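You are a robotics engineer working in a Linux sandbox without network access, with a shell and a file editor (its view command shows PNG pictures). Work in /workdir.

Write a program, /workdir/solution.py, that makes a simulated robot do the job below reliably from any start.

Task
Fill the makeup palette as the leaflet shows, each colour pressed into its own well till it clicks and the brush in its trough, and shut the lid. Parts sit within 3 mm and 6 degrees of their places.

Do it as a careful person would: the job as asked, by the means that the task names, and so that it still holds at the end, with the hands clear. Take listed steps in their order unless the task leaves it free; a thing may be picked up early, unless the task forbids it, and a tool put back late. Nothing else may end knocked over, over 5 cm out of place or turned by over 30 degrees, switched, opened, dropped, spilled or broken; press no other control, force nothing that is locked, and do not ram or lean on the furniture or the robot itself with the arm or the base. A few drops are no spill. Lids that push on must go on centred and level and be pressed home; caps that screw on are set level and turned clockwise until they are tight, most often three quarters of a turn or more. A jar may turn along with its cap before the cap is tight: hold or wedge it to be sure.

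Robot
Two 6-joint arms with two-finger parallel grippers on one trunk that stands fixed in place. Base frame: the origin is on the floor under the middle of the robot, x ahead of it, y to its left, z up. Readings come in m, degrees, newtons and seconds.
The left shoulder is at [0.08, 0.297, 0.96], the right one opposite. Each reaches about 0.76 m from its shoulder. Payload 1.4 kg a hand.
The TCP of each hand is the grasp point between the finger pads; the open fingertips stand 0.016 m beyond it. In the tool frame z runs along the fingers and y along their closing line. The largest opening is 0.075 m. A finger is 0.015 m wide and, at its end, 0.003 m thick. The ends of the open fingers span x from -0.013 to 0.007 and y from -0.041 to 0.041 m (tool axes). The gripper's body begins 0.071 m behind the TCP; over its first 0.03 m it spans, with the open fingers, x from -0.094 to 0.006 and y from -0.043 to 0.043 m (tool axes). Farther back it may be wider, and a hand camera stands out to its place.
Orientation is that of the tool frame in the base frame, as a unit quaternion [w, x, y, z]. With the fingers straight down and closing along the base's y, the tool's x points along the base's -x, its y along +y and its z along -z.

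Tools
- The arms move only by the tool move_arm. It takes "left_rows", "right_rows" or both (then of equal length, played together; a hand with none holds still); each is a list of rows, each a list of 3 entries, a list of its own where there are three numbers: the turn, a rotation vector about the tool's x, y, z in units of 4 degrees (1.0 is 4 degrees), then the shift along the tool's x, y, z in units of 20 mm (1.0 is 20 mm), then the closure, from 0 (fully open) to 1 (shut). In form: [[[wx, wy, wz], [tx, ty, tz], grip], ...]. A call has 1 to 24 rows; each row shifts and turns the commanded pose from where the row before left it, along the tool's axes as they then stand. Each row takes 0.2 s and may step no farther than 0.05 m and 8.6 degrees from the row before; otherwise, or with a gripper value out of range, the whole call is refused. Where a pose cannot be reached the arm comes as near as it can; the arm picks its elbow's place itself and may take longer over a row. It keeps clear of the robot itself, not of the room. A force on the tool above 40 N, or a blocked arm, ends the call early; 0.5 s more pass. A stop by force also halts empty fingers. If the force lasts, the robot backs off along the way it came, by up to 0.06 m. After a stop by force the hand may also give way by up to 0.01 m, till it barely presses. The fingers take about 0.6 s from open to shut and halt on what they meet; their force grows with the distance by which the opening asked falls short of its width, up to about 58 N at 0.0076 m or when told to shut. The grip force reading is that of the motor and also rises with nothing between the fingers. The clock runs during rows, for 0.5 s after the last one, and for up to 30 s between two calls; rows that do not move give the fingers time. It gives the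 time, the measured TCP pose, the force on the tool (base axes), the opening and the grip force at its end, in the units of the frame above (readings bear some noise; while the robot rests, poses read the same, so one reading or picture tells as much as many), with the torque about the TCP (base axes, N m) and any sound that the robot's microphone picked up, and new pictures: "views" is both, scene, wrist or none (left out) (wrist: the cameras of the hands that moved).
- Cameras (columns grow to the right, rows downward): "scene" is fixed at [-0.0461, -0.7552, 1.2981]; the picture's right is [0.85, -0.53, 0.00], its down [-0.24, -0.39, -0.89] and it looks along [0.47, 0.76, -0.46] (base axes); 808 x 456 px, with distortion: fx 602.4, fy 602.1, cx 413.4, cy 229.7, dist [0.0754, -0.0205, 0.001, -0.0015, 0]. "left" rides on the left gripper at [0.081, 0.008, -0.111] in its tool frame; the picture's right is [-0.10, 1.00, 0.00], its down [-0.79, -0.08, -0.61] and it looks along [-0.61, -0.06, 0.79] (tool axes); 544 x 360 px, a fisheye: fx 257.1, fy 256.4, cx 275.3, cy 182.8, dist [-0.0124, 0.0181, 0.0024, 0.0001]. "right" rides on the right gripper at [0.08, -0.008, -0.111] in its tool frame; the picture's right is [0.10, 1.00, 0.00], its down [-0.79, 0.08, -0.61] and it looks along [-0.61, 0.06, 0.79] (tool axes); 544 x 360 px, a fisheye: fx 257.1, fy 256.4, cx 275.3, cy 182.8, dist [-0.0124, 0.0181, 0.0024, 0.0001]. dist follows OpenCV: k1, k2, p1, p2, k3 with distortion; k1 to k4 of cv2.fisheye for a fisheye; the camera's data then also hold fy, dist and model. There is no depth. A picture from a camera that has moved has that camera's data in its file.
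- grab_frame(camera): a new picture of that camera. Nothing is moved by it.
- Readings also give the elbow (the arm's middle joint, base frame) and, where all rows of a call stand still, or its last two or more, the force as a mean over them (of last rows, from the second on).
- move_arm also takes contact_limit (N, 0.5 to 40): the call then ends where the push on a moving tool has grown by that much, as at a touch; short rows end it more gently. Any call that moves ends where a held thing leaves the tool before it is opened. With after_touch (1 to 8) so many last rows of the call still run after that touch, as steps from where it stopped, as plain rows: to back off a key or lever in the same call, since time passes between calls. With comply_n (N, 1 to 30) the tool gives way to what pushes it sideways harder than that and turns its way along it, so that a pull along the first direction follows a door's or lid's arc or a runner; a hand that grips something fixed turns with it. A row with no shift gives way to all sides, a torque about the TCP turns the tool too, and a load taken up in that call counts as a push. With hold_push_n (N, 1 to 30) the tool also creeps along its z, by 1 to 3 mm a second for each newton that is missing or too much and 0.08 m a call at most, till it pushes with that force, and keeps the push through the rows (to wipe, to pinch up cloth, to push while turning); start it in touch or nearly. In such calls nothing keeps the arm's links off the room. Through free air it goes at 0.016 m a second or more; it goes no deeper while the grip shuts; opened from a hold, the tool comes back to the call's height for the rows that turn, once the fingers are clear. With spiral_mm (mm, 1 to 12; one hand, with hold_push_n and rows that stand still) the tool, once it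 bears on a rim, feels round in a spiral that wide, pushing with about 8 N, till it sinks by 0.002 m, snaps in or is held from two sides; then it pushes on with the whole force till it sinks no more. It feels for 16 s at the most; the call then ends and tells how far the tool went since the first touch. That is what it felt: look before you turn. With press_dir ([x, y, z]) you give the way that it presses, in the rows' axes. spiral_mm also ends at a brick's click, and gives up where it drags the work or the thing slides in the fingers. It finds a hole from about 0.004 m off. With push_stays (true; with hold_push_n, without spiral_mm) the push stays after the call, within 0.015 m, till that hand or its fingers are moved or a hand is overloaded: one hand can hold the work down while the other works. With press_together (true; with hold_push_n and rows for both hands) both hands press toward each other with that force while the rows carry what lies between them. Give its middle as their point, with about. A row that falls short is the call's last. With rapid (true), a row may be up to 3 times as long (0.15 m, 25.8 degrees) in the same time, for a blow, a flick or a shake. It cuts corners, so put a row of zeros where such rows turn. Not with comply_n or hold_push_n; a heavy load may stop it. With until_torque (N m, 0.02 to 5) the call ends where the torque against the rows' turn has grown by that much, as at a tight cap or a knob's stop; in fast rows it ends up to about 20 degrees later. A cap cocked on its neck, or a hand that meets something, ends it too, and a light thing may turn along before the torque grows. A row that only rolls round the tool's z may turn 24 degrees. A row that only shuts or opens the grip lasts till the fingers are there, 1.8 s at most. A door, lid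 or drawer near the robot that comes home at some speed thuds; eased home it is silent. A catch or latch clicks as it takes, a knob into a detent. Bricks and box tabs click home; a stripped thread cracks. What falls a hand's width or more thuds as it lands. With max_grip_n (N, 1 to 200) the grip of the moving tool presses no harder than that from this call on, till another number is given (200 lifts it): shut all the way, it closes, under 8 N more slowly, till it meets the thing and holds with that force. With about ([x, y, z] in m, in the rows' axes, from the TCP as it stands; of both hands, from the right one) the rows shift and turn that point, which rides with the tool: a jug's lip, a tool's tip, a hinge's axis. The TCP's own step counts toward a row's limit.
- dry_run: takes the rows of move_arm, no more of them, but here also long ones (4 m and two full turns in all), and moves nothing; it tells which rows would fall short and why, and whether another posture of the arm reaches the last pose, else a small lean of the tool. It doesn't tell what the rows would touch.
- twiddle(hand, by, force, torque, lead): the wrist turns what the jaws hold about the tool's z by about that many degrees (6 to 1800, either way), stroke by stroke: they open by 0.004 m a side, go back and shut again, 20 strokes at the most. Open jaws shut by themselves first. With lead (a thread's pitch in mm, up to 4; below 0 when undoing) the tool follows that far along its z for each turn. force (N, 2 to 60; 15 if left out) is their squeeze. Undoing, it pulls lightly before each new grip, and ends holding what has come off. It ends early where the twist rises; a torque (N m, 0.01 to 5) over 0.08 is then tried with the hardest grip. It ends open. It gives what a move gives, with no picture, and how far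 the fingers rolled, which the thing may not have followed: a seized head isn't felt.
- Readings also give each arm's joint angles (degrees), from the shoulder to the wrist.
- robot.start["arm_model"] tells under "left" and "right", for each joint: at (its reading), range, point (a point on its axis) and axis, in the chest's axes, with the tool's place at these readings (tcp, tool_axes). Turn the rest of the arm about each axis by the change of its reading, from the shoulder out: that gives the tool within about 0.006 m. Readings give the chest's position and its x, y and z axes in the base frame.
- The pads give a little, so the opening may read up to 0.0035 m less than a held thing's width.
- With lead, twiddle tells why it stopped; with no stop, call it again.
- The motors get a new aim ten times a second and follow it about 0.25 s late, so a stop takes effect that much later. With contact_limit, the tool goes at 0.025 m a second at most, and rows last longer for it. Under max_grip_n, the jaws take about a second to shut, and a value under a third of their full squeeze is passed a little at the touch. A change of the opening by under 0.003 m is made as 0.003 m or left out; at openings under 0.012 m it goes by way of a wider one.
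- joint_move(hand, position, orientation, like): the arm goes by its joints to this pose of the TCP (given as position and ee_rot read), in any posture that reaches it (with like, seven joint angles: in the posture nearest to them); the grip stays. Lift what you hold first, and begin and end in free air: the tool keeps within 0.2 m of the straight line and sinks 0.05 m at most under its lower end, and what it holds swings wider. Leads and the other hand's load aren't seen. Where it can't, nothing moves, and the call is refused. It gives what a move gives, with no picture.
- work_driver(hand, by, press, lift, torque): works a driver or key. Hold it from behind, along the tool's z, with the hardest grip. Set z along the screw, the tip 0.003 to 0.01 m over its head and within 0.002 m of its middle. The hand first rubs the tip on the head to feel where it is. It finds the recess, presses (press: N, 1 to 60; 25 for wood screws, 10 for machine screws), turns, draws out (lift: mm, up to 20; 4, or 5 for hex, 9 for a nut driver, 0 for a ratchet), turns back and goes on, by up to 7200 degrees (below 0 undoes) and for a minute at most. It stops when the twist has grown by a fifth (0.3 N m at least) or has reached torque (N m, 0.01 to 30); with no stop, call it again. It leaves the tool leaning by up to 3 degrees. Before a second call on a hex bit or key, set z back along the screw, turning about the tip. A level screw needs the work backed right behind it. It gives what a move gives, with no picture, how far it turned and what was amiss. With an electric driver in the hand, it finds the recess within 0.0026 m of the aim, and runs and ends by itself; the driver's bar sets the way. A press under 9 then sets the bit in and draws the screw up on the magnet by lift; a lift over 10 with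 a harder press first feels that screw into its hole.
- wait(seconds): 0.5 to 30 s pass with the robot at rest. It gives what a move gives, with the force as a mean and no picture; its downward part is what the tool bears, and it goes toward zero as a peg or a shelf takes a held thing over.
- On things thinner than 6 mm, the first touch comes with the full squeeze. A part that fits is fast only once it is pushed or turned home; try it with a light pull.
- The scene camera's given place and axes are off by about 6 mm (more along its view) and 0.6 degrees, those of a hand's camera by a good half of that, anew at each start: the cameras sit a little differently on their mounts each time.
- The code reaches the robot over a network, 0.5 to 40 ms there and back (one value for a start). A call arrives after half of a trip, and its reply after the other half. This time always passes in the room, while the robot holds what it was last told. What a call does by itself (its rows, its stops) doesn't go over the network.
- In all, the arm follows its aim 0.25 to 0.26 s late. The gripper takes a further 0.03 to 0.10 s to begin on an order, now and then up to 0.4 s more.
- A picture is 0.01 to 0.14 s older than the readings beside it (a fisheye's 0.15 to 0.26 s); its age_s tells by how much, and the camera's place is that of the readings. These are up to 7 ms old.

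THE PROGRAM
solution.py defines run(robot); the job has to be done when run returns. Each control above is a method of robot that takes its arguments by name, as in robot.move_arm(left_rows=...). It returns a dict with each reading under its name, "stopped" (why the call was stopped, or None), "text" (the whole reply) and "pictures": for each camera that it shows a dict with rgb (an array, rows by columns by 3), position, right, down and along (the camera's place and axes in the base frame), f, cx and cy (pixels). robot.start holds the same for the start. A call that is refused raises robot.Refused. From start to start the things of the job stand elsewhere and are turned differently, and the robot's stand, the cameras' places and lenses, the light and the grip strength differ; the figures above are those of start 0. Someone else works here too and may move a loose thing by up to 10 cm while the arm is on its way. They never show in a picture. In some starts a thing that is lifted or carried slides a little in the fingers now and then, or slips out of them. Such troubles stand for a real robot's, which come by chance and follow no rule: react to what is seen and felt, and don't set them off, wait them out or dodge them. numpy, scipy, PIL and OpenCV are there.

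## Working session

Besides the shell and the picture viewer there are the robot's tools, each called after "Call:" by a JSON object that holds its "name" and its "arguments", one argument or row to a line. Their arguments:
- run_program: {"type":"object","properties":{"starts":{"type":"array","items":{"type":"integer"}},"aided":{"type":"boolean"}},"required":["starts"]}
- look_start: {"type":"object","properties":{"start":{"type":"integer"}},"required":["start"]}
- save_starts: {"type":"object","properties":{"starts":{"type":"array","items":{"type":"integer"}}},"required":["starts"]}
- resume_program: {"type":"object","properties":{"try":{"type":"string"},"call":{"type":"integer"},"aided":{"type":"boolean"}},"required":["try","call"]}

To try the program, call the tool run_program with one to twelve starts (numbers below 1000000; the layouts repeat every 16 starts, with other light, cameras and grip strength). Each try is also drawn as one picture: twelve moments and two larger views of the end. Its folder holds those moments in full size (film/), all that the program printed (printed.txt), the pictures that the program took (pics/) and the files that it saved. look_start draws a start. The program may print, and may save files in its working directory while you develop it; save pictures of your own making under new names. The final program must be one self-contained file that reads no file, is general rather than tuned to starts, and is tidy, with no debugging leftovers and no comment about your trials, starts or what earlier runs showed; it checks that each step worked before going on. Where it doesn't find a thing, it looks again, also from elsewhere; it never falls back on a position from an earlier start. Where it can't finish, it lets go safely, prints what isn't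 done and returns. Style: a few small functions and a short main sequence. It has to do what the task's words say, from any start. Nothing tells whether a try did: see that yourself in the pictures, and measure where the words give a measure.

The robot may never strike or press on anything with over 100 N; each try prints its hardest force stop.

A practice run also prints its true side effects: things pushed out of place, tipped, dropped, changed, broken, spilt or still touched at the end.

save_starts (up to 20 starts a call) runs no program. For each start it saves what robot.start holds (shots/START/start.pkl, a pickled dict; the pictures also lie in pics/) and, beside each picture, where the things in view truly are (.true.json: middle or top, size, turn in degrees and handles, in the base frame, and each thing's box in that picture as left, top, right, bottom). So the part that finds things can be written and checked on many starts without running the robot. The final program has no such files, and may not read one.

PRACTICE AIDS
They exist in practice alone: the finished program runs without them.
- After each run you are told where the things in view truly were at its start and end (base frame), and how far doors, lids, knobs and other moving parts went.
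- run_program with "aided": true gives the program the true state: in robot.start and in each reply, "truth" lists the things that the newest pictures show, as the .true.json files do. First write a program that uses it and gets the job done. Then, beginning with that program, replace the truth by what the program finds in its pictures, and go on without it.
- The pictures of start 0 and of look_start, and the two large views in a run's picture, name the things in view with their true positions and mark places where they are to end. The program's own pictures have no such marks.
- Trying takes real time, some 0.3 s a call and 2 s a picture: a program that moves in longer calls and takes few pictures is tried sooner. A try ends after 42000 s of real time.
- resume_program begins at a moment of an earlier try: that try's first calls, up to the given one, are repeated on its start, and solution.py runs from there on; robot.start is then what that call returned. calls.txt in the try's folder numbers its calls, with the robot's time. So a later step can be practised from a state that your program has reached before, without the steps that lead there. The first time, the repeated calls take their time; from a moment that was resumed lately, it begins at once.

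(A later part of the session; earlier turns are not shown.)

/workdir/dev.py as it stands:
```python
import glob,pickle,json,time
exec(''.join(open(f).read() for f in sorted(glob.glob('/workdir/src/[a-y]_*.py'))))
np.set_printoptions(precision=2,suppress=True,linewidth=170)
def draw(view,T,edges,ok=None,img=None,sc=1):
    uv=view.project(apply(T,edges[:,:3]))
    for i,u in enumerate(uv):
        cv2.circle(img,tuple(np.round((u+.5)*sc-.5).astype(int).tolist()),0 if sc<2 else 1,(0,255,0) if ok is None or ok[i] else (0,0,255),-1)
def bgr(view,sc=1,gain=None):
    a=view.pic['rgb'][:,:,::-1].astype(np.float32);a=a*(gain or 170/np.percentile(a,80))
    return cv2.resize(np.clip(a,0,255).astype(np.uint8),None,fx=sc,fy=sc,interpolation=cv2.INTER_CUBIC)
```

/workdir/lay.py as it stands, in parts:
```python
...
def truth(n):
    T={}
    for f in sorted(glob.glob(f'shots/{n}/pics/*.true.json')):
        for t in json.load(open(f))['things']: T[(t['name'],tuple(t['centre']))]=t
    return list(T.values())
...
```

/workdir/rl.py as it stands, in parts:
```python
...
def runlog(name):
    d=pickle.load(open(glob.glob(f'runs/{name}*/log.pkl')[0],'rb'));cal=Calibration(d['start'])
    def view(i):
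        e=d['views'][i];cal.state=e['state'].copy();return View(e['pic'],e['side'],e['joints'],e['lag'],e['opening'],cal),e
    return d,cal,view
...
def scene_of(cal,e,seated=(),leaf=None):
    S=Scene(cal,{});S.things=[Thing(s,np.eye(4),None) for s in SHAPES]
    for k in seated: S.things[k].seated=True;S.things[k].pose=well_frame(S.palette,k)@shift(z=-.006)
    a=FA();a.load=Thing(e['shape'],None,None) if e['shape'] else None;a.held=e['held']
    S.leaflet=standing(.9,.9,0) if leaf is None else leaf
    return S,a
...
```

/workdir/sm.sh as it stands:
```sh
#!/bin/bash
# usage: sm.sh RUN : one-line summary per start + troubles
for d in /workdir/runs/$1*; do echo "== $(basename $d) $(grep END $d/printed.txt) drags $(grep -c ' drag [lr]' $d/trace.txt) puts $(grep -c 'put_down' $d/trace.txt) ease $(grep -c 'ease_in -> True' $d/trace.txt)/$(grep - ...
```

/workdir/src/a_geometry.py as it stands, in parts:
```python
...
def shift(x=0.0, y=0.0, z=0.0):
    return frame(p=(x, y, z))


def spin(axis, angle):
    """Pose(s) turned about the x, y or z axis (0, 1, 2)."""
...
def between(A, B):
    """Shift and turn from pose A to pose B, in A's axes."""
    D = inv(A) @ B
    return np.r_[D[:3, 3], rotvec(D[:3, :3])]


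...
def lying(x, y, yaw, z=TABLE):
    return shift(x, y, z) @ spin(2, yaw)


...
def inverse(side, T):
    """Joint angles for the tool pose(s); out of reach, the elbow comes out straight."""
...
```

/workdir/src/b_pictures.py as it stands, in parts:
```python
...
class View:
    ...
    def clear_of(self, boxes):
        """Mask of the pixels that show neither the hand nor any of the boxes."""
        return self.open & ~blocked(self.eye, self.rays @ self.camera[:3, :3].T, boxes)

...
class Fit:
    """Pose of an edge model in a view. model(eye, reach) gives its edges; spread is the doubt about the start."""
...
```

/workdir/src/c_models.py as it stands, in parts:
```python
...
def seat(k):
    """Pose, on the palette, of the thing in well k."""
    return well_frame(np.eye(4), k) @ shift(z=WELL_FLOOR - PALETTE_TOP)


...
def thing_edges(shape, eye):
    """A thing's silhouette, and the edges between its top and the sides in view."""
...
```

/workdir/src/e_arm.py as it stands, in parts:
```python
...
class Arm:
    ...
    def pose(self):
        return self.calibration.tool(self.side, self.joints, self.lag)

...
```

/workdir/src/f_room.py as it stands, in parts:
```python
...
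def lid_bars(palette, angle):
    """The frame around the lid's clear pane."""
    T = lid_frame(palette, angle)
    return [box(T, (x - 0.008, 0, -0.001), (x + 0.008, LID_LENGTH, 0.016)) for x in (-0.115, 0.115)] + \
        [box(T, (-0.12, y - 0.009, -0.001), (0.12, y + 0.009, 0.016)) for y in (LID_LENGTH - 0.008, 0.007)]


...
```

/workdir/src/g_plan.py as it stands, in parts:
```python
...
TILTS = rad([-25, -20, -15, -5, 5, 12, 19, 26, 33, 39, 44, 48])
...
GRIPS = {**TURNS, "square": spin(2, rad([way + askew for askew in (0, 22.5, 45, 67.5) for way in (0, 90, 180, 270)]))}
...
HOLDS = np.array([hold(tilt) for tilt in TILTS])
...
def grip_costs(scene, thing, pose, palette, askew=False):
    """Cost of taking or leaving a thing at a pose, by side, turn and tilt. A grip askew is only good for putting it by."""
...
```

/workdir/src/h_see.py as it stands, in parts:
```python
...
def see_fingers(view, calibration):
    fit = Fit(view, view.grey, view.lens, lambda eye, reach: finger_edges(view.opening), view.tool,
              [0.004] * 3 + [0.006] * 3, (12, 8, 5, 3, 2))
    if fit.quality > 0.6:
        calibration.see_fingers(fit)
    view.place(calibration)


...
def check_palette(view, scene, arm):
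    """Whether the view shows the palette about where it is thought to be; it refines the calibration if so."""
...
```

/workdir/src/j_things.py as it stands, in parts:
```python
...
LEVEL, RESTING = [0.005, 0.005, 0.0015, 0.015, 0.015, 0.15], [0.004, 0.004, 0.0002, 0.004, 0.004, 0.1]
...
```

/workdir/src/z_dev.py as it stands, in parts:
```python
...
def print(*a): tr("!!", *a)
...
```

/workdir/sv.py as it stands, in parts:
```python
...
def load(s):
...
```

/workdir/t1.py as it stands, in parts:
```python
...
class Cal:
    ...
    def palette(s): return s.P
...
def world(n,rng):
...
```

Call:
{"name": "run_program", "arguments": {
  "starts": [33,35,53,38,55,40],
  "aided": true
}}

```text
start 33: the program ran to its end; ended at 846 s after 597 calls; force stops 0; side effects: none; picture: runs/023_start33/film.png
truly, at the start (base frame, m): makeup palette middle [0.382, -0.094, 0.746], turned -82.0 degrees; palette brush middle [0.384, -0.295, 0.746], turned 83.0 degrees; eye shadow pan middle [0.188, 0.051, 0.746], turned -146.0 degrees; eye shadow pan middle [0.29, 0.209, 0.746], turned -13.0 degrees; eye shadow pan middle [0.437, 0.076, 0.746], turned -123.0 degrees; eye shadow pan middle [0.369, 0.214, 0.746], turned 131.0 degrees; eye shadow pan middle [0.421, 0.13, 0.746], turned 168.0 degrees; eye shadow pan middle [0.269, 0.102, 0.746], turned -109.0 degrees; eye shadow pan middle [0.259, 0.011, 0.746], turned 41.0 degrees; eye shadow pan middle [0.371, 0.297, 0.746], turned -142.0 degrees; blush pan middle [0.189, -0.195, 0.746], turned 90.0 degrees; blush pan middle [0.219, -0.403, 0.746], turned 53.0 degrees; blush pan middle [0.289, -0.275, 0.746], turned 38.0 degrees; blush pan middle [0.456, -0.366, 0.746], turned -174.0 degrees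; palette lid middle [0.5, -0.078, 0.814], turned to 118.0 degrees (shut 0.0, open 118.0); palette leaflet middle [0.584, 0.255, 0.873], turned -90.0 degrees
truly, at the end (base frame, m): makeup palette middle [0.379, -0.092, 0.746], turned -82.0 degrees; palette brush middle [0.391, -0.186, 0.752], turned 8.0 degrees; eye shadow pan middle [0.41, 0.005, 0.753], turned -172.0 degrees; eye shadow pan middle [0.416, -0.04, 0.753], turned 99.0 degrees; eye shadow pan middle [0.423, -0.086, 0.753], turned -82.0 degrees; eye shadow pan middle [0.43, -0.131, 0.753], turned 8.0 degrees; eye shadow pan middle [0.366, -0.001, 0.753], turned -82.0 degrees; eye shadow pan middle [0.373, -0.046, 0.753], turned 9.0 degrees; eye shadow pan middle [0.38, -0.092, 0.753], turned -82.0 degrees; eye shadow pan middle [0.386, -0.137, 0.753], turned 98.0 degrees; blush pan middle [0.322, -0.007, 0.752], turned -36.0 degrees; blush pan middle [0.328, -0.053, 0.752], turned 16.0 degrees; blush pan middle [0.335, -0.098, 0.752], turned 1.0 degrees; blush pan middle [0.342, -0.144, 0.752], turned -167.0 degrees; door lever middle [0.039, 0.522, 1.021], turned to -0.0 degrees (shut 0.0, open 40.0); palette lid middle [0.378, -0.092, 0.762], turned to -0.0 degrees (shut 0.0, open 118.0)
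truly, parts that move: palette lid turns from 0 (shut) to 118 (open) degrees: 118 at the start, -0 to 118 on the way, -0 at the end; door lever turns from 0 (shut) to 40 (open) degrees: -0 at the start, -0 to -0 on the way, -0 at the end
END t 846.2 calls 597 empty [] lid 0

start 35: the program ran to its end; ended at 833 s after 603 calls; force stops 0; side effects: none; picture: runs/023_start35/film.png
truly, at the start (base frame, m): makeup palette middle [0.471, -0.118, 0.746], turned 170.0 degrees; palette brush middle [0.384, -0.299, 0.746], turned -77.0 degrees; eye shadow pan middle [0.327, 0.009, 0.746], turned 91.0 degrees; eye shadow pan middle [0.269, 0.14, 0.746], turned 69.0 degrees; eye shadow pan middle [0.506, 0.009, 0.746], turned -55.0 degrees; eye shadow pan middle [0.434, 0.03, 0.746], turned 16.0 degrees; eye shadow pan middle [0.446, 0.099, 0.746], turned -102.0 degrees; eye shadow pan middle [0.393, 0.141, 0.746], turned -167.0 degrees; eye shadow pan middle [0.402, 0.25, 0.746], turned -29.0 degrees; eye shadow pan middle [0.263, 0.27, 0.746], turned -29.0 degrees; blush pan middle [0.271, 0.01, 0.746], turned 35.0 degrees; blush pan middle [0.298, -0.08, 0.746], turned -109.0 degrees; blush pan middle [0.274, -0.16, 0.746], turned -63.0 degrees; blush pan middle [0.309, -0.339, 0.746], turned -9.0 degrees; palette lid middle [0.451, -0.235, 0.814], turned to 118.0 degrees (shut 0.0, open 118.0); palette leaflet middle [0.63, 0.305, 0.873], turned -89.0 degrees
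truly, at the end (base frame, m): makeup palette middle [0.484, -0.042, 0.746], turned 145.0 degrees; palette brush middle [0.408, 0.013, 0.752], turned -125.0 degrees; eye shadow pan middle [0.534, -0.132, 0.753], turned 55.0 degrees; eye shadow pan middle [0.496, -0.105, 0.753], turned -35.0 degrees; eye shadow pan middle [0.458, -0.079, 0.753], turned -125.0 degrees; eye shadow pan middle [0.42, -0.052, 0.753], turned -35.0 degrees; eye shadow pan middle [0.559, -0.096, 0.753], turned 145.0 degrees; eye shadow pan middle [0.521, -0.069, 0.753], turned 145.0 degrees; eye shadow pan middle [0.483, -0.043, 0.753], turned -125.0 degrees; eye shadow pan middle [0.446, -0.016, 0.753], turned -125.0 degrees; blush pan middle [0.585, -0.059, 0.752], turned -44.0 degrees; blush pan middle [0.547, -0.032, 0.752], turned -99.0 degrees; blush pan middle [0.509, -0.006, 0.752], turned 128.0 degrees; blush pan middle [0.472, 0.02, 0.752], turned -26.0 degrees; door lever middle [0.089, 0.572, 1.021], turned to -0.0 degrees (shut 0.0, open 40.0); palette leaflet middle [0.63, 0.305, 0.873], turned -89.0 degrees
truly, parts that move: palette lid turns from 0 (shut) to 118 (open) degrees: 118 at the start, -0 to 118 on the way, -0 at the end; door lever turns from 0 (shut) to 40 (open) degrees: -0 at the start, -0 to -0 on the way, -0 at the end
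END t 833.0 calls 603 empty [] lid 0

start 53: the program ran to its end; ended at 1371 s after 917 calls; force stops 0; side effects: none; picture: runs/023_start53/film.png
truly, at the start (base frame, m): makeup palette middle [0.638, -0.053, 0.746], turned 71.0 degrees; palette brush middle [0.676, -0.26, 0.746], turned -151.0 degrees; eye shadow pan middle [0.518, 0.138, 0.746], turned -134.0 degrees; eye shadow pan middle [0.49, 0.279, 0.746], turned -163.0 degrees; eye shadow pan middle [0.622, 0.38, 0.746], turned 137.0 degrees; eye shadow pan middle [0.448, 0.123, 0.746], turned -91.0 degrees; eye shadow pan middle [0.567, 0.258, 0.746], turned -109.0 degrees; eye shadow pan middle [0.521, 0.443, 0.746], turned -137.0 degrees; eye shadow pan middle [0.437, 0.366, 0.746], turned -155.0 degrees; eye shadow pan middle [0.573, 0.313, 0.746], turned -87.0 degrees; blush pan middle [0.464, 0.035, 0.746], turned -19.0 degrees; blush pan middle [0.411, -0.157, 0.746], turned 63.0 degrees; blush pan middle [0.539, -0.354, 0.746], turned -25.0 degrees; blush pan middle [0.483, -0.268, 0.746], turned 171.0 degrees; door lever middle [0.239, 0.622, 1.021], turned to -0.0 degrees (shut 0.0, open 40.0); door middle [-0.05, 0.622, 0.999], turned to 0.0 degrees (shut 0.0, open 100.0)
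truly, at the end (base frame, m): makeup palette middle [0.525, -0.008, 0.746], turned -35.0 degrees; palette brush middle [0.601, -0.064, 0.752], turned 55.0 degrees; eye shadow pan middle [0.476, 0.082, 0.753], turned 145.0 degrees; eye shadow pan middle [0.514, 0.055, 0.753], turned 55.0 degrees; eye shadow pan middle [0.551, 0.029, 0.753], turned -35.0 degrees; eye shadow pan middle [0.589, 0.002, 0.753], turned -125.0 degrees; eye shadow pan middle [0.451, 0.046, 0.753], turned 145.0 degrees; eye shadow pan middle [0.488, 0.02, 0.753], turned -125.0 degrees; eye shadow pan middle [0.526, -0.007, 0.753], turned 144.0 degrees; eye shadow pan middle [0.563, -0.034, 0.753], turned -125.0 degrees; blush pan middle [0.425, 0.009, 0.752], turned -173.0 degrees; blush pan middle [0.462, -0.017, 0.752], turned 96.0 degrees; blush pan middle [0.5, -0.044, 0.752], turned 28.0 degrees; blush pan middle [0.537, -0.07, 0.752], turned -159.0 degrees; door lever middle [0.239, 0.622, 1.021], turned to -0.0 degrees (shut 0.0, open 40.0); door middle [-0.05, 0.622, 0.999], turned to 0.0 degrees (shut 0.0, open 100.0)
truly, parts that move: door lever turns from 0 (shut) to 40 (open) degrees: -0 at the start, -0 to -0 on the way, -0 at the end; door turns from 0 (shut) to 100 (open) degrees: 0 at the start, 0 to 0 on the way, 0 at the end; palette lid turns from 0 (shut) to 118 (open) degrees: 118 at the start, -0 to 118 on the way, -0 at the end
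END t 1371.4 calls 917 empty [] lid 0

start 38: the program ran to its end; ended at 871 s after 641 calls; force stops 0; side effects: none; picture: runs/023_start38/film.png
truly, at the start (base frame, m): makeup palette middle [0.513, -0.05, 0.746], turned -93.0 degrees; palette brush middle [0.441, -0.214, 0.746], turned -2.0 degrees; eye shadow pan middle [0.44, 0.155, 0.746], turned 167.0 degrees; eye shadow pan middle [0.372, 0.128, 0.746], turned -37.0 degrees; eye shadow pan middle [0.507, 0.253, 0.746], turned 1.0 degrees; eye shadow pan middle [0.482, 0.348, 0.746], turned -8.0 degrees; eye shadow pan middle [0.567, 0.138, 0.746], turned 130.0 degrees; eye shadow pan middle [0.512, 0.115, 0.746], turned 151.0 degrees; eye shadow pan middle [0.349, 0.185, 0.746], turned 36.0 degrees; eye shadow pan middle [0.371, 0.03, 0.746], turned 102.0 degrees; blush pan middle [0.382, -0.267, 0.746], turned -156.0 degrees; blush pan middle [0.378, -0.129, 0.746], turned 42.0 degrees; blush pan middle [0.733, -0.218, 0.746], turned 116.0 degrees; blush pan middle [0.619, -0.21, 0.746], turned 21.0 degrees; door lever middle [0.189, 0.572, 1.021], turned to -0.0 degrees (shut 0.0, open 40.0); palette lid middle [0.632, -0.055, 0.814], turned to 118.0 degrees (shut 0.0, open 118.0)
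truly, at the end (base frame, m): makeup palette middle [0.47, -0.056, 0.746], turned -54.0 degrees; palette brush middle [0.525, -0.133, 0.752], turned 36.0 degrees; eye shadow pan middle [0.452, 0.045, 0.753], turned -144.0 degrees; eye shadow pan middle [0.479, 0.008, 0.753], turned 37.0 degrees; eye shadow pan middle [0.506, -0.029, 0.753], turned -53.0 degrees; eye shadow pan middle [0.534, -0.066, 0.753], turned -53.0 degrees; eye shadow pan middle [0.416, 0.018, 0.753], turned 126.0 degrees; eye shadow pan middle [0.443, -0.019, 0.753], turned 126.0 degrees; eye shadow pan middle [0.471, -0.056, 0.753], turned 37.0 degrees; eye shadow pan middle [0.498, -0.093, 0.753], turned 127.0 degrees; blush pan middle [0.38, -0.008, 0.752], turned -163.0 degrees; blush pan middle [0.407, -0.045, 0.752], turned 34.0 degrees; blush pan middle [0.435, -0.082, 0.752], turned 91.0 degrees; blush pan middle [0.462, -0.119, 0.752], turned 52.0 degrees; door lever middle [0.189, 0.572, 1.021], turned to -0.0 degrees (shut 0.0, open 40.0); palette lid middle [0.469, -0.057, 0.762], turned to -0.0 degrees (shut 0.0, open 118.0)
truly, parts that move: door lever turns from 0 (shut) to 40 (open) degrees: -0 at the start, -0 to -0 on the way, -0 at the end; palette lid turns from 0 (shut) to 118 (open) degrees: 118 at the start, -0 to 118 on the way, -0 at the end; door turns from 0 (shut) to 100 (open) degrees: 0 at the start, 0 to 0 on the way, 0 at the end
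END t 871.2 calls 641 empty [] lid 0

start 55: the program ran to its end; ended at 1017 s after 734 calls; force stops 0; side effects: none; picture: runs/023_start55/film.png
truly, at the start (base frame, m): makeup palette middle [0.578, -0.129, 0.746], turned -93.0 degrees; palette brush middle [0.493, -0.335, 0.746], turned -162.0 degrees; eye shadow pan middle [0.451, 0.215, 0.746], turned -31.0 degrees; eye shadow pan middle [0.464, -0.119, 0.746], turned 171.0 degrees; eye shadow pan middle [0.572, 0.15, 0.746], turned 142.0 degrees; eye shadow pan middle [0.534, 0.236, 0.746], turned -37.0 degrees; eye shadow pan middle [0.429, -0.173, 0.746], turned -83.0 degrees; eye shadow pan middle [0.409, -0.273, 0.746], turned -73.0 degrees; eye shadow pan middle [0.514, 0.09, 0.746], turned 68.0 degrees; eye shadow pan middle [0.45, -0.03, 0.746], turned -51.0 degrees; blush pan middle [0.417, -0.429, 0.746], turned -132.0 degrees; blush pan middle [0.717, -0.373, 0.746], turned 126.0 degrees; blush pan middle [0.462, -0.264, 0.746], turned -169.0 degrees; blush pan middle [0.615, -0.323, 0.746], turned -11.0 degrees; palette lid middle [0.697, -0.134, 0.814], turned to 118.0 degrees (shut 0.0, open 118.0)
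truly, at the end (base frame, m): makeup palette middle [0.529, -0.162, 0.746], turned -51.0 degrees; palette brush middle [0.59, -0.234, 0.752], turned 38.0 degrees; eye shadow pan middle [0.507, -0.062, 0.753], turned -51.0 degrees; eye shadow pan middle [0.536, -0.098, 0.753], turned -141.0 degrees; eye shadow pan middle [0.565, -0.134, 0.753], turned 129.0 degrees; eye shadow pan middle [0.593, -0.17, 0.753], turned -141.0 degrees; eye shadow pan middle [0.473, -0.09, 0.753], turned -51.0 degrees; eye shadow pan middle [0.501, -0.126, 0.753], turned -51.0 degrees; eye shadow pan middle [0.53, -0.162, 0.753], turned 39.0 degrees; eye shadow pan middle [0.559, -0.197, 0.753], turned -51.0 degrees; blush pan middle [0.438, -0.118, 0.752], turned -98.0 degrees; blush pan middle [0.466, -0.154, 0.752], turned 163.0 degrees; blush pan middle [0.495, -0.19, 0.752], turned -155.0 degrees; blush pan middle [0.524, -0.226, 0.752], turned 28.0 degrees; door middle [-0.05, 0.472, 0.999], turned to 0.0 degrees (shut 0.0, open 100.0); palette lid middle [0.529, -0.163, 0.762], turned to -0.0 degrees (shut 0.0, open 118.0)
truly, parts that move: palette lid turns from 0 (shut) to 118 (open) degrees: 118 at the start, -0 to 118 on the way, -0 at the end; door turns from 0 (shut) to 100 (open) degrees: 0 at the start, 0 to 0 on the way, 0 at the end; door lever turns from 0 (shut) to 40 (open) degrees: -0 at the start, -0 to -0 on the way, -0 at the end
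END t 1016.6 calls 734 empty [] lid 0

start 40: the program ran to its end; ended at 895 s after 631 calls; force stops 0; side effects: none; picture: runs/023_start40/film.png
truly, at the start (base frame, m): makeup palette middle [0.522, -0.077, 0.746], turned -91.0 degrees; palette brush middle [0.641, -0.265, 0.746], turned -5.0 degrees; eye shadow pan middle [0.553, 0.258, 0.746], turned 148.0 degrees; eye shadow pan middle [0.463, 0.147, 0.746], turned 84.0 degrees; eye shadow pan middle [0.401, 0.134, 0.746], turned 43.0 degrees; eye shadow pan middle [0.473, 0.213, 0.746], turned -143.0 degrees; eye shadow pan middle [0.373, -0.119, 0.746], turned 26.0 degrees; eye shadow pan middle [0.484, 0.096, 0.746], turned 80.0 degrees; eye shadow pan middle [0.398, 0.251, 0.746], turned -25.0 degrees; eye shadow pan middle [0.571, 0.33, 0.746], turned 99.0 degrees; blush pan middle [0.45, -0.258, 0.746], turned 26.0 degrees; blush pan middle [0.414, -0.439, 0.746], turned -21.0 degrees; blush pan middle [0.504, -0.359, 0.746], turned -12.0 degrees; blush pan middle [0.349, -0.229, 0.746], turned 54.0 degrees; palette leaflet middle [0.718, 0.232, 0.873], turned -92.0 degrees; palette lid middle [0.641, -0.08, 0.814], turned to 118.0 degrees (shut 0.0, open 118.0)
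truly, at the end (base frame, m): makeup palette middle [0.486, -0.071, 0.746], turned -43.0 degrees; palette brush middle [0.553, -0.137, 0.752], turned 46.0 degrees; eye shadow pan middle [0.449, 0.024, 0.753], turned 136.0 degrees; eye shadow pan middle [0.483, -0.007, 0.753], turned -133.0 degrees; eye shadow pan middle [0.517, -0.038, 0.753], turned 47.0 degrees; eye shadow pan middle [0.55, -0.07, 0.753], turned -134.0 degrees; eye shadow pan middle [0.419, -0.008, 0.753], turned 137.0 degrees; eye shadow pan middle [0.453, -0.039, 0.753], turned -133.0 degrees; eye shadow pan middle [0.487, -0.07, 0.753], turned -43.0 degrees; eye shadow pan middle [0.52, -0.102, 0.753], turned 137.0 degrees; blush pan middle [0.389, -0.041, 0.752], turned 81.0 degrees; blush pan middle [0.422, -0.072, 0.752], turned 28.0 degrees; blush pan middle [0.456, -0.103, 0.752], turned 32.0 degrees; blush pan middle [0.489, -0.135, 0.752], turned 102.0 degrees; door lever middle [0.189, 0.522, 1.021], turned to -0.0 degrees (shut 0.0, open 40.0); palette lid middle [0.485, -0.072, 0.762], turned to -0.0 degrees (shut 0.0, open 118.0)
truly, parts that move: palette lid turns from 0 (shut) to 118 (open) degrees: 118 at the start, -0 to 118 on the way, -0 at the end; door lever turns from 0 (shut) to 40 (open) degrees: -0 at the start, -0 to -0 on the way, -0 at the end; door turns from 0 (shut) to 100 (open) degrees: 0 at the start, 0 to 0 on the way, 0 at the end
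END t 894.7 calls 631 empty [] lid 0
```

```bash
cd /workdir; ./sm.sh 023; grep -h -A1 "lies_in_well" runs/023*/trace.txt | grep -v "^--" | grep -v shut_lid | cut -c1-150; grep -h "find_things ->" runs/023_start33/trace.txt | cut -c1-600; python3 -c "
import pickle;d=pickle.load(open('runs/023_start33/log.pkl','rb'));print(d['views'][3]['truth'][:3])"
```

```text
== 023_start33 END t 846.2 calls 597 empty [] lid 0 drags 0 puts 2 ease 13/13
 101.2  48 !! Trouble: the thing has moved
== 023_start35 END t 833.0 calls 603 empty [] lid 0 drags 1 puts 0 ease 13/15
== 023_start38 END t 871.2 calls 641 empty [] lid 0 drags 1 puts 3 ease 13/13
 642.0 477 !! Trouble: a thing or its well is out of reach
== 023_start40 END t 894.7 calls 631 empty [] lid 0 drags 1 puts 2 ease 13/13
== 023_start53 END t 1371.4 calls 917 empty [] lid 0 drags 3 puts 10 ease 13/13
 302.0 191 !! Trouble: the palette has moved
 602.0 396 !! Trouble: the thing has moved
 654.1 431 !! Trouble: the grip has missed
== 023_start55 END t 1016.6 calls 734 empty [] lid 0 drags 1 puts 6 ease 13/13
 499.7 361 !! Trouble: the fingers are at the wrong height
 817.1 582  lies_in_well -> (np.float64(0.9264705882352942), array([-0.,  0.,  0.,  0., -0., -0.]))
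 800.7 585  lies_in_well -> (np.float64(0.7605633802816901), array([-0.,  0., -0.,  0., -0., -0.]))
 836.7 622  lies_in_well -> (np.float64(0.6901408450704225), array([-0.,  0.,  0.,  0., -0.,  0.]))
 851.8 609  lies_in_well -> (np.float64(0.5633802816901409), array([ 0., -0., -0., -0.,  0., -0.]))
1327.8 896  lies_in_well -> (np.float64(0.6901408450704225), array([-0., -0., -0., -0., -0.,  0.]))
 977.4 717  lies_in_well -> (np.float64(0.7887323943661971), array([ 0.,  0., -0.,  0., -0., -0.]))
  91.2  44  find_things -> (0.184,0.050,34) (0.287,0.210,77) (0.436,0.075,56) (0.367,0.215,40) (0.419,0.130,77) (0.265,0.102,72) (0.256,0.010,42) (0.368,0.298,37) (0.184,-0.198,-0) (0.213,-0.412,0) (0.285,-0.279,0) (0.453,-0.369,0) (0.380,-0.295,83) eye shadow pan eye shadow pan eye shadow pan eye shadow pan eye shadow pan eye shadow pan eye shadow pan eye shadow pan palette brush palette brush palette brush blush pan palette brush cpu 27
[{'name': 'makeup palette', 'centre': [0.382, -0.094, 0.746], 'size': [0.24, 0.144, 0.012], 'yaw': -82.0, 'tilt': 0, 'foot_top_z': [0.74, 0.752]}, {'name': 'palette brush', 'centre': [0.384, -0.295, 0.746], 'size': [0.11, 0.013, 0.013], 'yaw': 83.0, 'tilt': 0, 'foot_top_z': [0.74, 0.753]}, {'name': 'eye shadow pan', 'centre': [0.188, 0.051, 0.746], 'size': [0.028, 0.028, 0.013], 'yaw': -146.0, 'tilt': 0, 'foot_top_z': [0.74, 0.753]}]
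```

View /workdir/runs/023_start53/film.png

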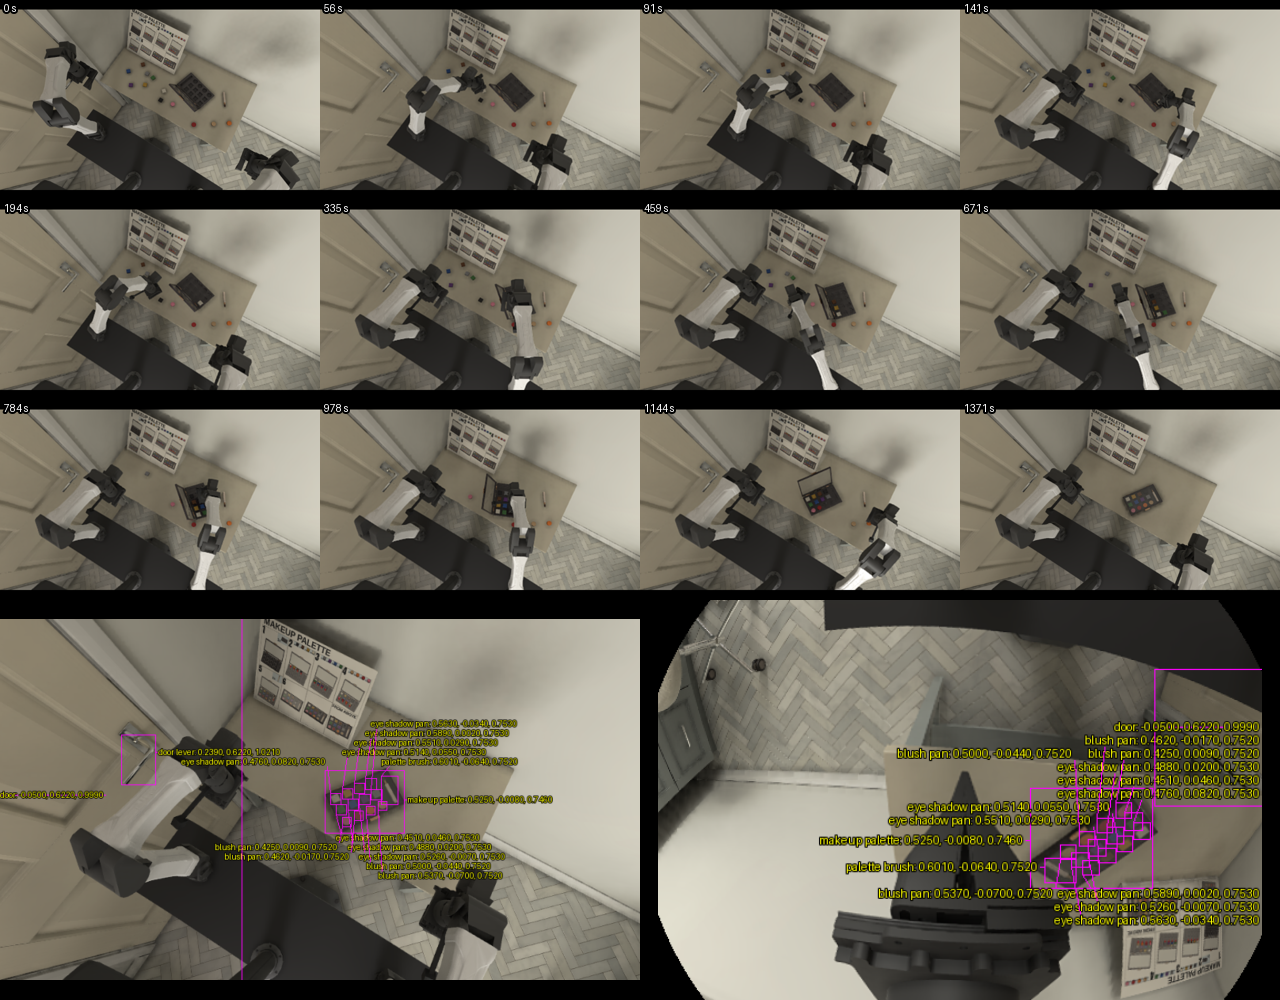

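```bash
cd /workdir; c(){ grep -v "route ->" runs/023_start$1/trace.txt | grep -B$3 -A$4 "$2" | cut -c1-135; echo; }; c 38 "out of reach" 2 16; c 53 "palette has moved" 6 1; c 53 "grip has missed" 10 4;  c 55 "wrong height" 7 0; c 35 "ease_in -> False" 0 0
```

```text
 640.9 476  press -> True max F 22.40
 642.0 477 plan_drag -> None cpu 10
 642.0 477 !! Trouble: a thing or its well is out of reach
 642.0 477 look_at
 657.4 480  look -> #49 right
 657.4 480  check_palette -> False surprise 2.25 [-4.9 11.1  1.6]
 657.4 480 notice -> [10]
 657.4 480 plan_relay -> 2.97
 657.4 480 pick_up 10 (0.737,-0.208,-1) 0
 662.5 483  look -> #50 right
 662.5 483  refit -> True
 662.5 483  notice -> [10]
 664.9 484  settle -> [-0.5  1.9 -0.7]
 676.3 493  touch -> 22.00 err [ 6.7  2.6 -4.1] F 5.50
 676.3 493  feel -> True 5.89
 677.0 494  look -> #51 right
 677.0 494  refit -> True
 679.9 497  settle -> [ 1.  -0.3  0.3]
 682.8 499 pick_up -> 28.20 [-1.1  0.  13.4]

 287.2 181  look -> #25 right
 287.2 181  check_palette -> True surprise 2.65 [ 8.3 -2.8  1.6]
 289.8 183  settle -> [-1.7  2.  -0.7]
 291.9 185  touch -> 1.00 err [ 3.6 -2.2  2.9] F 3.60
 302.0 191  look -> #26 right
 302.0 191  check_palette -> False surprise 1.14 [  6.2  -2.5 -11.7]
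 302.0 191 !! Trouble: the palette has moved
 302.0 191 tour

 635.9 419  pick_up 5 (0.465,0.124,30) 0
 642.9 422   look -> #56 right
 642.9 422   refit -> True
 642.9 422   notice -> [5, 8]
 645.3 423   settle -> [ 1.2 -0.3 -1.7]
 647.9 425   touch -> 1.00 err [0.5 4.1 4.7] F 2.70
 647.9 425   feel -> True 18.06
 648.6 426   look -> #57 right
 648.6 426   refit -> False
 651.3 429   settle -> [ 3.1 -1.7 -1.3]
 654.1 431 !! Trouble: the grip has missed
 655.6 432 fill 5 0.74 right 33.00
 655.6 432  pick_up 5 (0.462,0.127,29) 0
 658.1 435   look -> #58 right
 658.1 435   refit -> True

 487.0 349   notice -> [6]
 489.4 350   settle -> [-0.9  1.2 -2.3]
 491.7 352   touch -> 1.00 err [1.1 1.  3.2] F 3.10
 491.7 352   feel -> True 8.32
 492.5 353   look -> #40 right
 492.5 353   refit -> True
 499.7 361   settle -> [ 0.4 -1.6 -2.6]
 499.7 361 !! Trouble: the fingers are at the wrong height

 447.0 332   ease_in -> False [-2.7 -0.1 -0.6 -0.1  0.7 -0.2] F 6.70
--
 464.9 348   ease_in -> False [-3.7 -9.7 -1.  -0.8 -0.  -0.8] F 7.10
```

```bash
cd /workdir && export OMP_NUM_THREADS=1 OPENBLAS_NUM_THREADS=1 && grep -h -B1 "lies_in_well" runs/023*/trace.txt | grep check_pal | cut -c1-100; cat > t2.py <<'E'
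from t1 import *
import rl
np.set_printoptions(precision=1,suppress=True,linewidth=200)
print([round(max(min(np.hypot(t['centre'][0]-.06,t['centre'][1]-s) for s in (.3,-.3)) for t in truth(n) if 'yaw' in t and ('pan' in t['name'] or 'brush' in t['name'])),3) for n in range(16)])
rng=np.random.default_rng(0);S=world(6,rng);th=S.things[10];S.things=[th]
for r in np.arange(.65,.72,.005):
    th.pose=lying(.06+r,-.3,0);c=grip_costs(S,th,th.pose,S.palette);i=np.unravel_index(c.argmin(),c.shape);G=th.pose@GRIPS['round'][i[1]]@HOLDS[i[2]]
    print('%.3f %.2f'%(r,c.min()),i[1],np.degrees(TILTS[i[2]]).round(),np.degrees(inverse('right',G)))
    if c.min()>9:break
for s in (33,35,53,38,55,40):
    d,cal,view=rl.runlog('023_start%d'%s);v,e=view(len(d['views'])-1);S,a=rl.scene_of(cal,e,range(13));see_fingers(v,cal);ok=check_palette(v,S,a)
    T=S.palette@seat(12);m=v.clear_of(lid_bars(S.palette,S.lid));out=[]
    for D in (shift(),shift(z=.006),shift(y=.008),spin(2,.2),shift(y=.03)):
        f=Fit(v,v.rgb,m,lambda eye,reach:(E:=thing_edges('brush',eye))[E[:,2]>.01],T@D,LEVEL,(4,3,2));out.append('q%.2f %s'%(f.quality,between(T@D,f.pose)[[0,1,2,5]]*[1e3,1e3,1e3,57]))
    print(s,ok,*out)
E
python3 t2.py
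```

```text
 817.1 582   check_palette -> True surprise 4.11 [ 3.4 -0.4 -0.1]
 800.7 585   check_palette -> True surprise 4.72 [-1.  -6.6  1. ]
 836.7 622   check_palette -> True surprise 11.14 [-5.   7.9  1.6]
 851.8 609   check_palette -> False surprise 2.96 [-5.4  7.5  0.7]
1327.8 896   check_palette -> True surprise 2.42 [-1.3  7.3  1. ]
 977.4 717   check_palette -> True surprise 1.36 [ 5.9 -3.9 -1.3]
[np.float64(0.521), np.float64(0.439), np.float64(0.462), np.float64(0.533), np.float64(0.481), np.float64(0.617), np.float64(0.678), np.float64(0.661), np.float64(0.582), np.float64(0.493), np.float64(0.474), np.float64(0.582), np.float64(0.643), np.float64(0.554), np.float64(0.519), np.float64(0.648)]
0.650 0.57 0 44.0 [  0.   70.4 -37.8 -76.6  -0.    0. ]
0.655 0.62 0 44.0 [  0.   72.2 -41.4 -74.8  -0.    0. ]
0.660 0.77 0 44.0 [  0.   74.1 -45.3 -72.8  -0.    0. ]
0.665 0.81 0 48.0 [  0.   71.8 -38.1 -81.7  -0.    0. ]
0.670 0.85 0 48.0 [  0.   73.5 -41.7 -79.9  -0.    0. ]
0.675 0.99 0 48.0 [  0.   75.5 -45.6 -77.8  -0.    0. ]
0.680 1.28 0 48.0 [  0.   77.7 -50.2 -75.5  -0.    0. ]
0.685 1.84 0 48.0 [  0.   80.4 -55.7 -72.7  -0.    0. ]
0.690 inf 0 -25.0 [  0.   89.9 -76.2  11.3  -0.    0. ]
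33 True q0.95 [-2.8 -0.3 -1.3 -0.2] q0.92 [-1.3 -1.2  0.8 -0.2] q0.42 [-1.4 -1.9  1.5  3.8] q0.45 [-2.4 -0.9 -2.1 -5.5] q0.47 [ 1.6 -2.  -1.3 -1.7]
35 True q1.00 [-1.9 -1.5 -0.3 -0.3] q0.55 [-0.4  1.5 -2.7 -1.5] q0.47 [-1.9  3.4 -0.5 -0.3] q1.00 [ -2.2  -1.   -0.3 -11.6] q0.45 [-1.6 -0.3 -1.  -4.8]
53 True q1.00 [-3.2 -0.7 -0.5 -0.4] q0.82 [ 3.1  4.5 -0.7  0.2] q0.53 [-2.4 -1.5 -0.4 -0.5] q0.42 [-4.  -1.6 -0.1  1.1] q0.34 [ 1.4 -2.2 -0.5 -0.1]
38 True q1.00 [-1.7 -1.1 -1.  -0.7] q0.95 [-1.6  6.1  0.8  0. ] q0.58 [-2.  -0.9 -0.1 -0.2] q0.45 [-2.5 -1.6  0.9  0.3] q0.42 [-2.9 -1.5  1.3  2.5]
55 True q1.00 [-0.3 -1.3  0.9 -1.2] q1.00 [ 0.6 -1.4 -5.  -0.4] q0.26 [1.3 2.8 0.1 6.5] q0.63 [-2.1 -1.4  2.8 -9.4] q0.37 [ 3.2 -2.2  0.2 -6.6]
40 False q0.87 [-1.7 -0.4 -0.5 -0.3] q0.89 [ 2.6  3.8 -1.1 -0.2] q0.55 [-1.8 -1.5  0.3  0.1] q0.42 [-2.9 -0.4  0.2  2.1] q0.47 [-1.6 -2.1  0.1  0.8]
```

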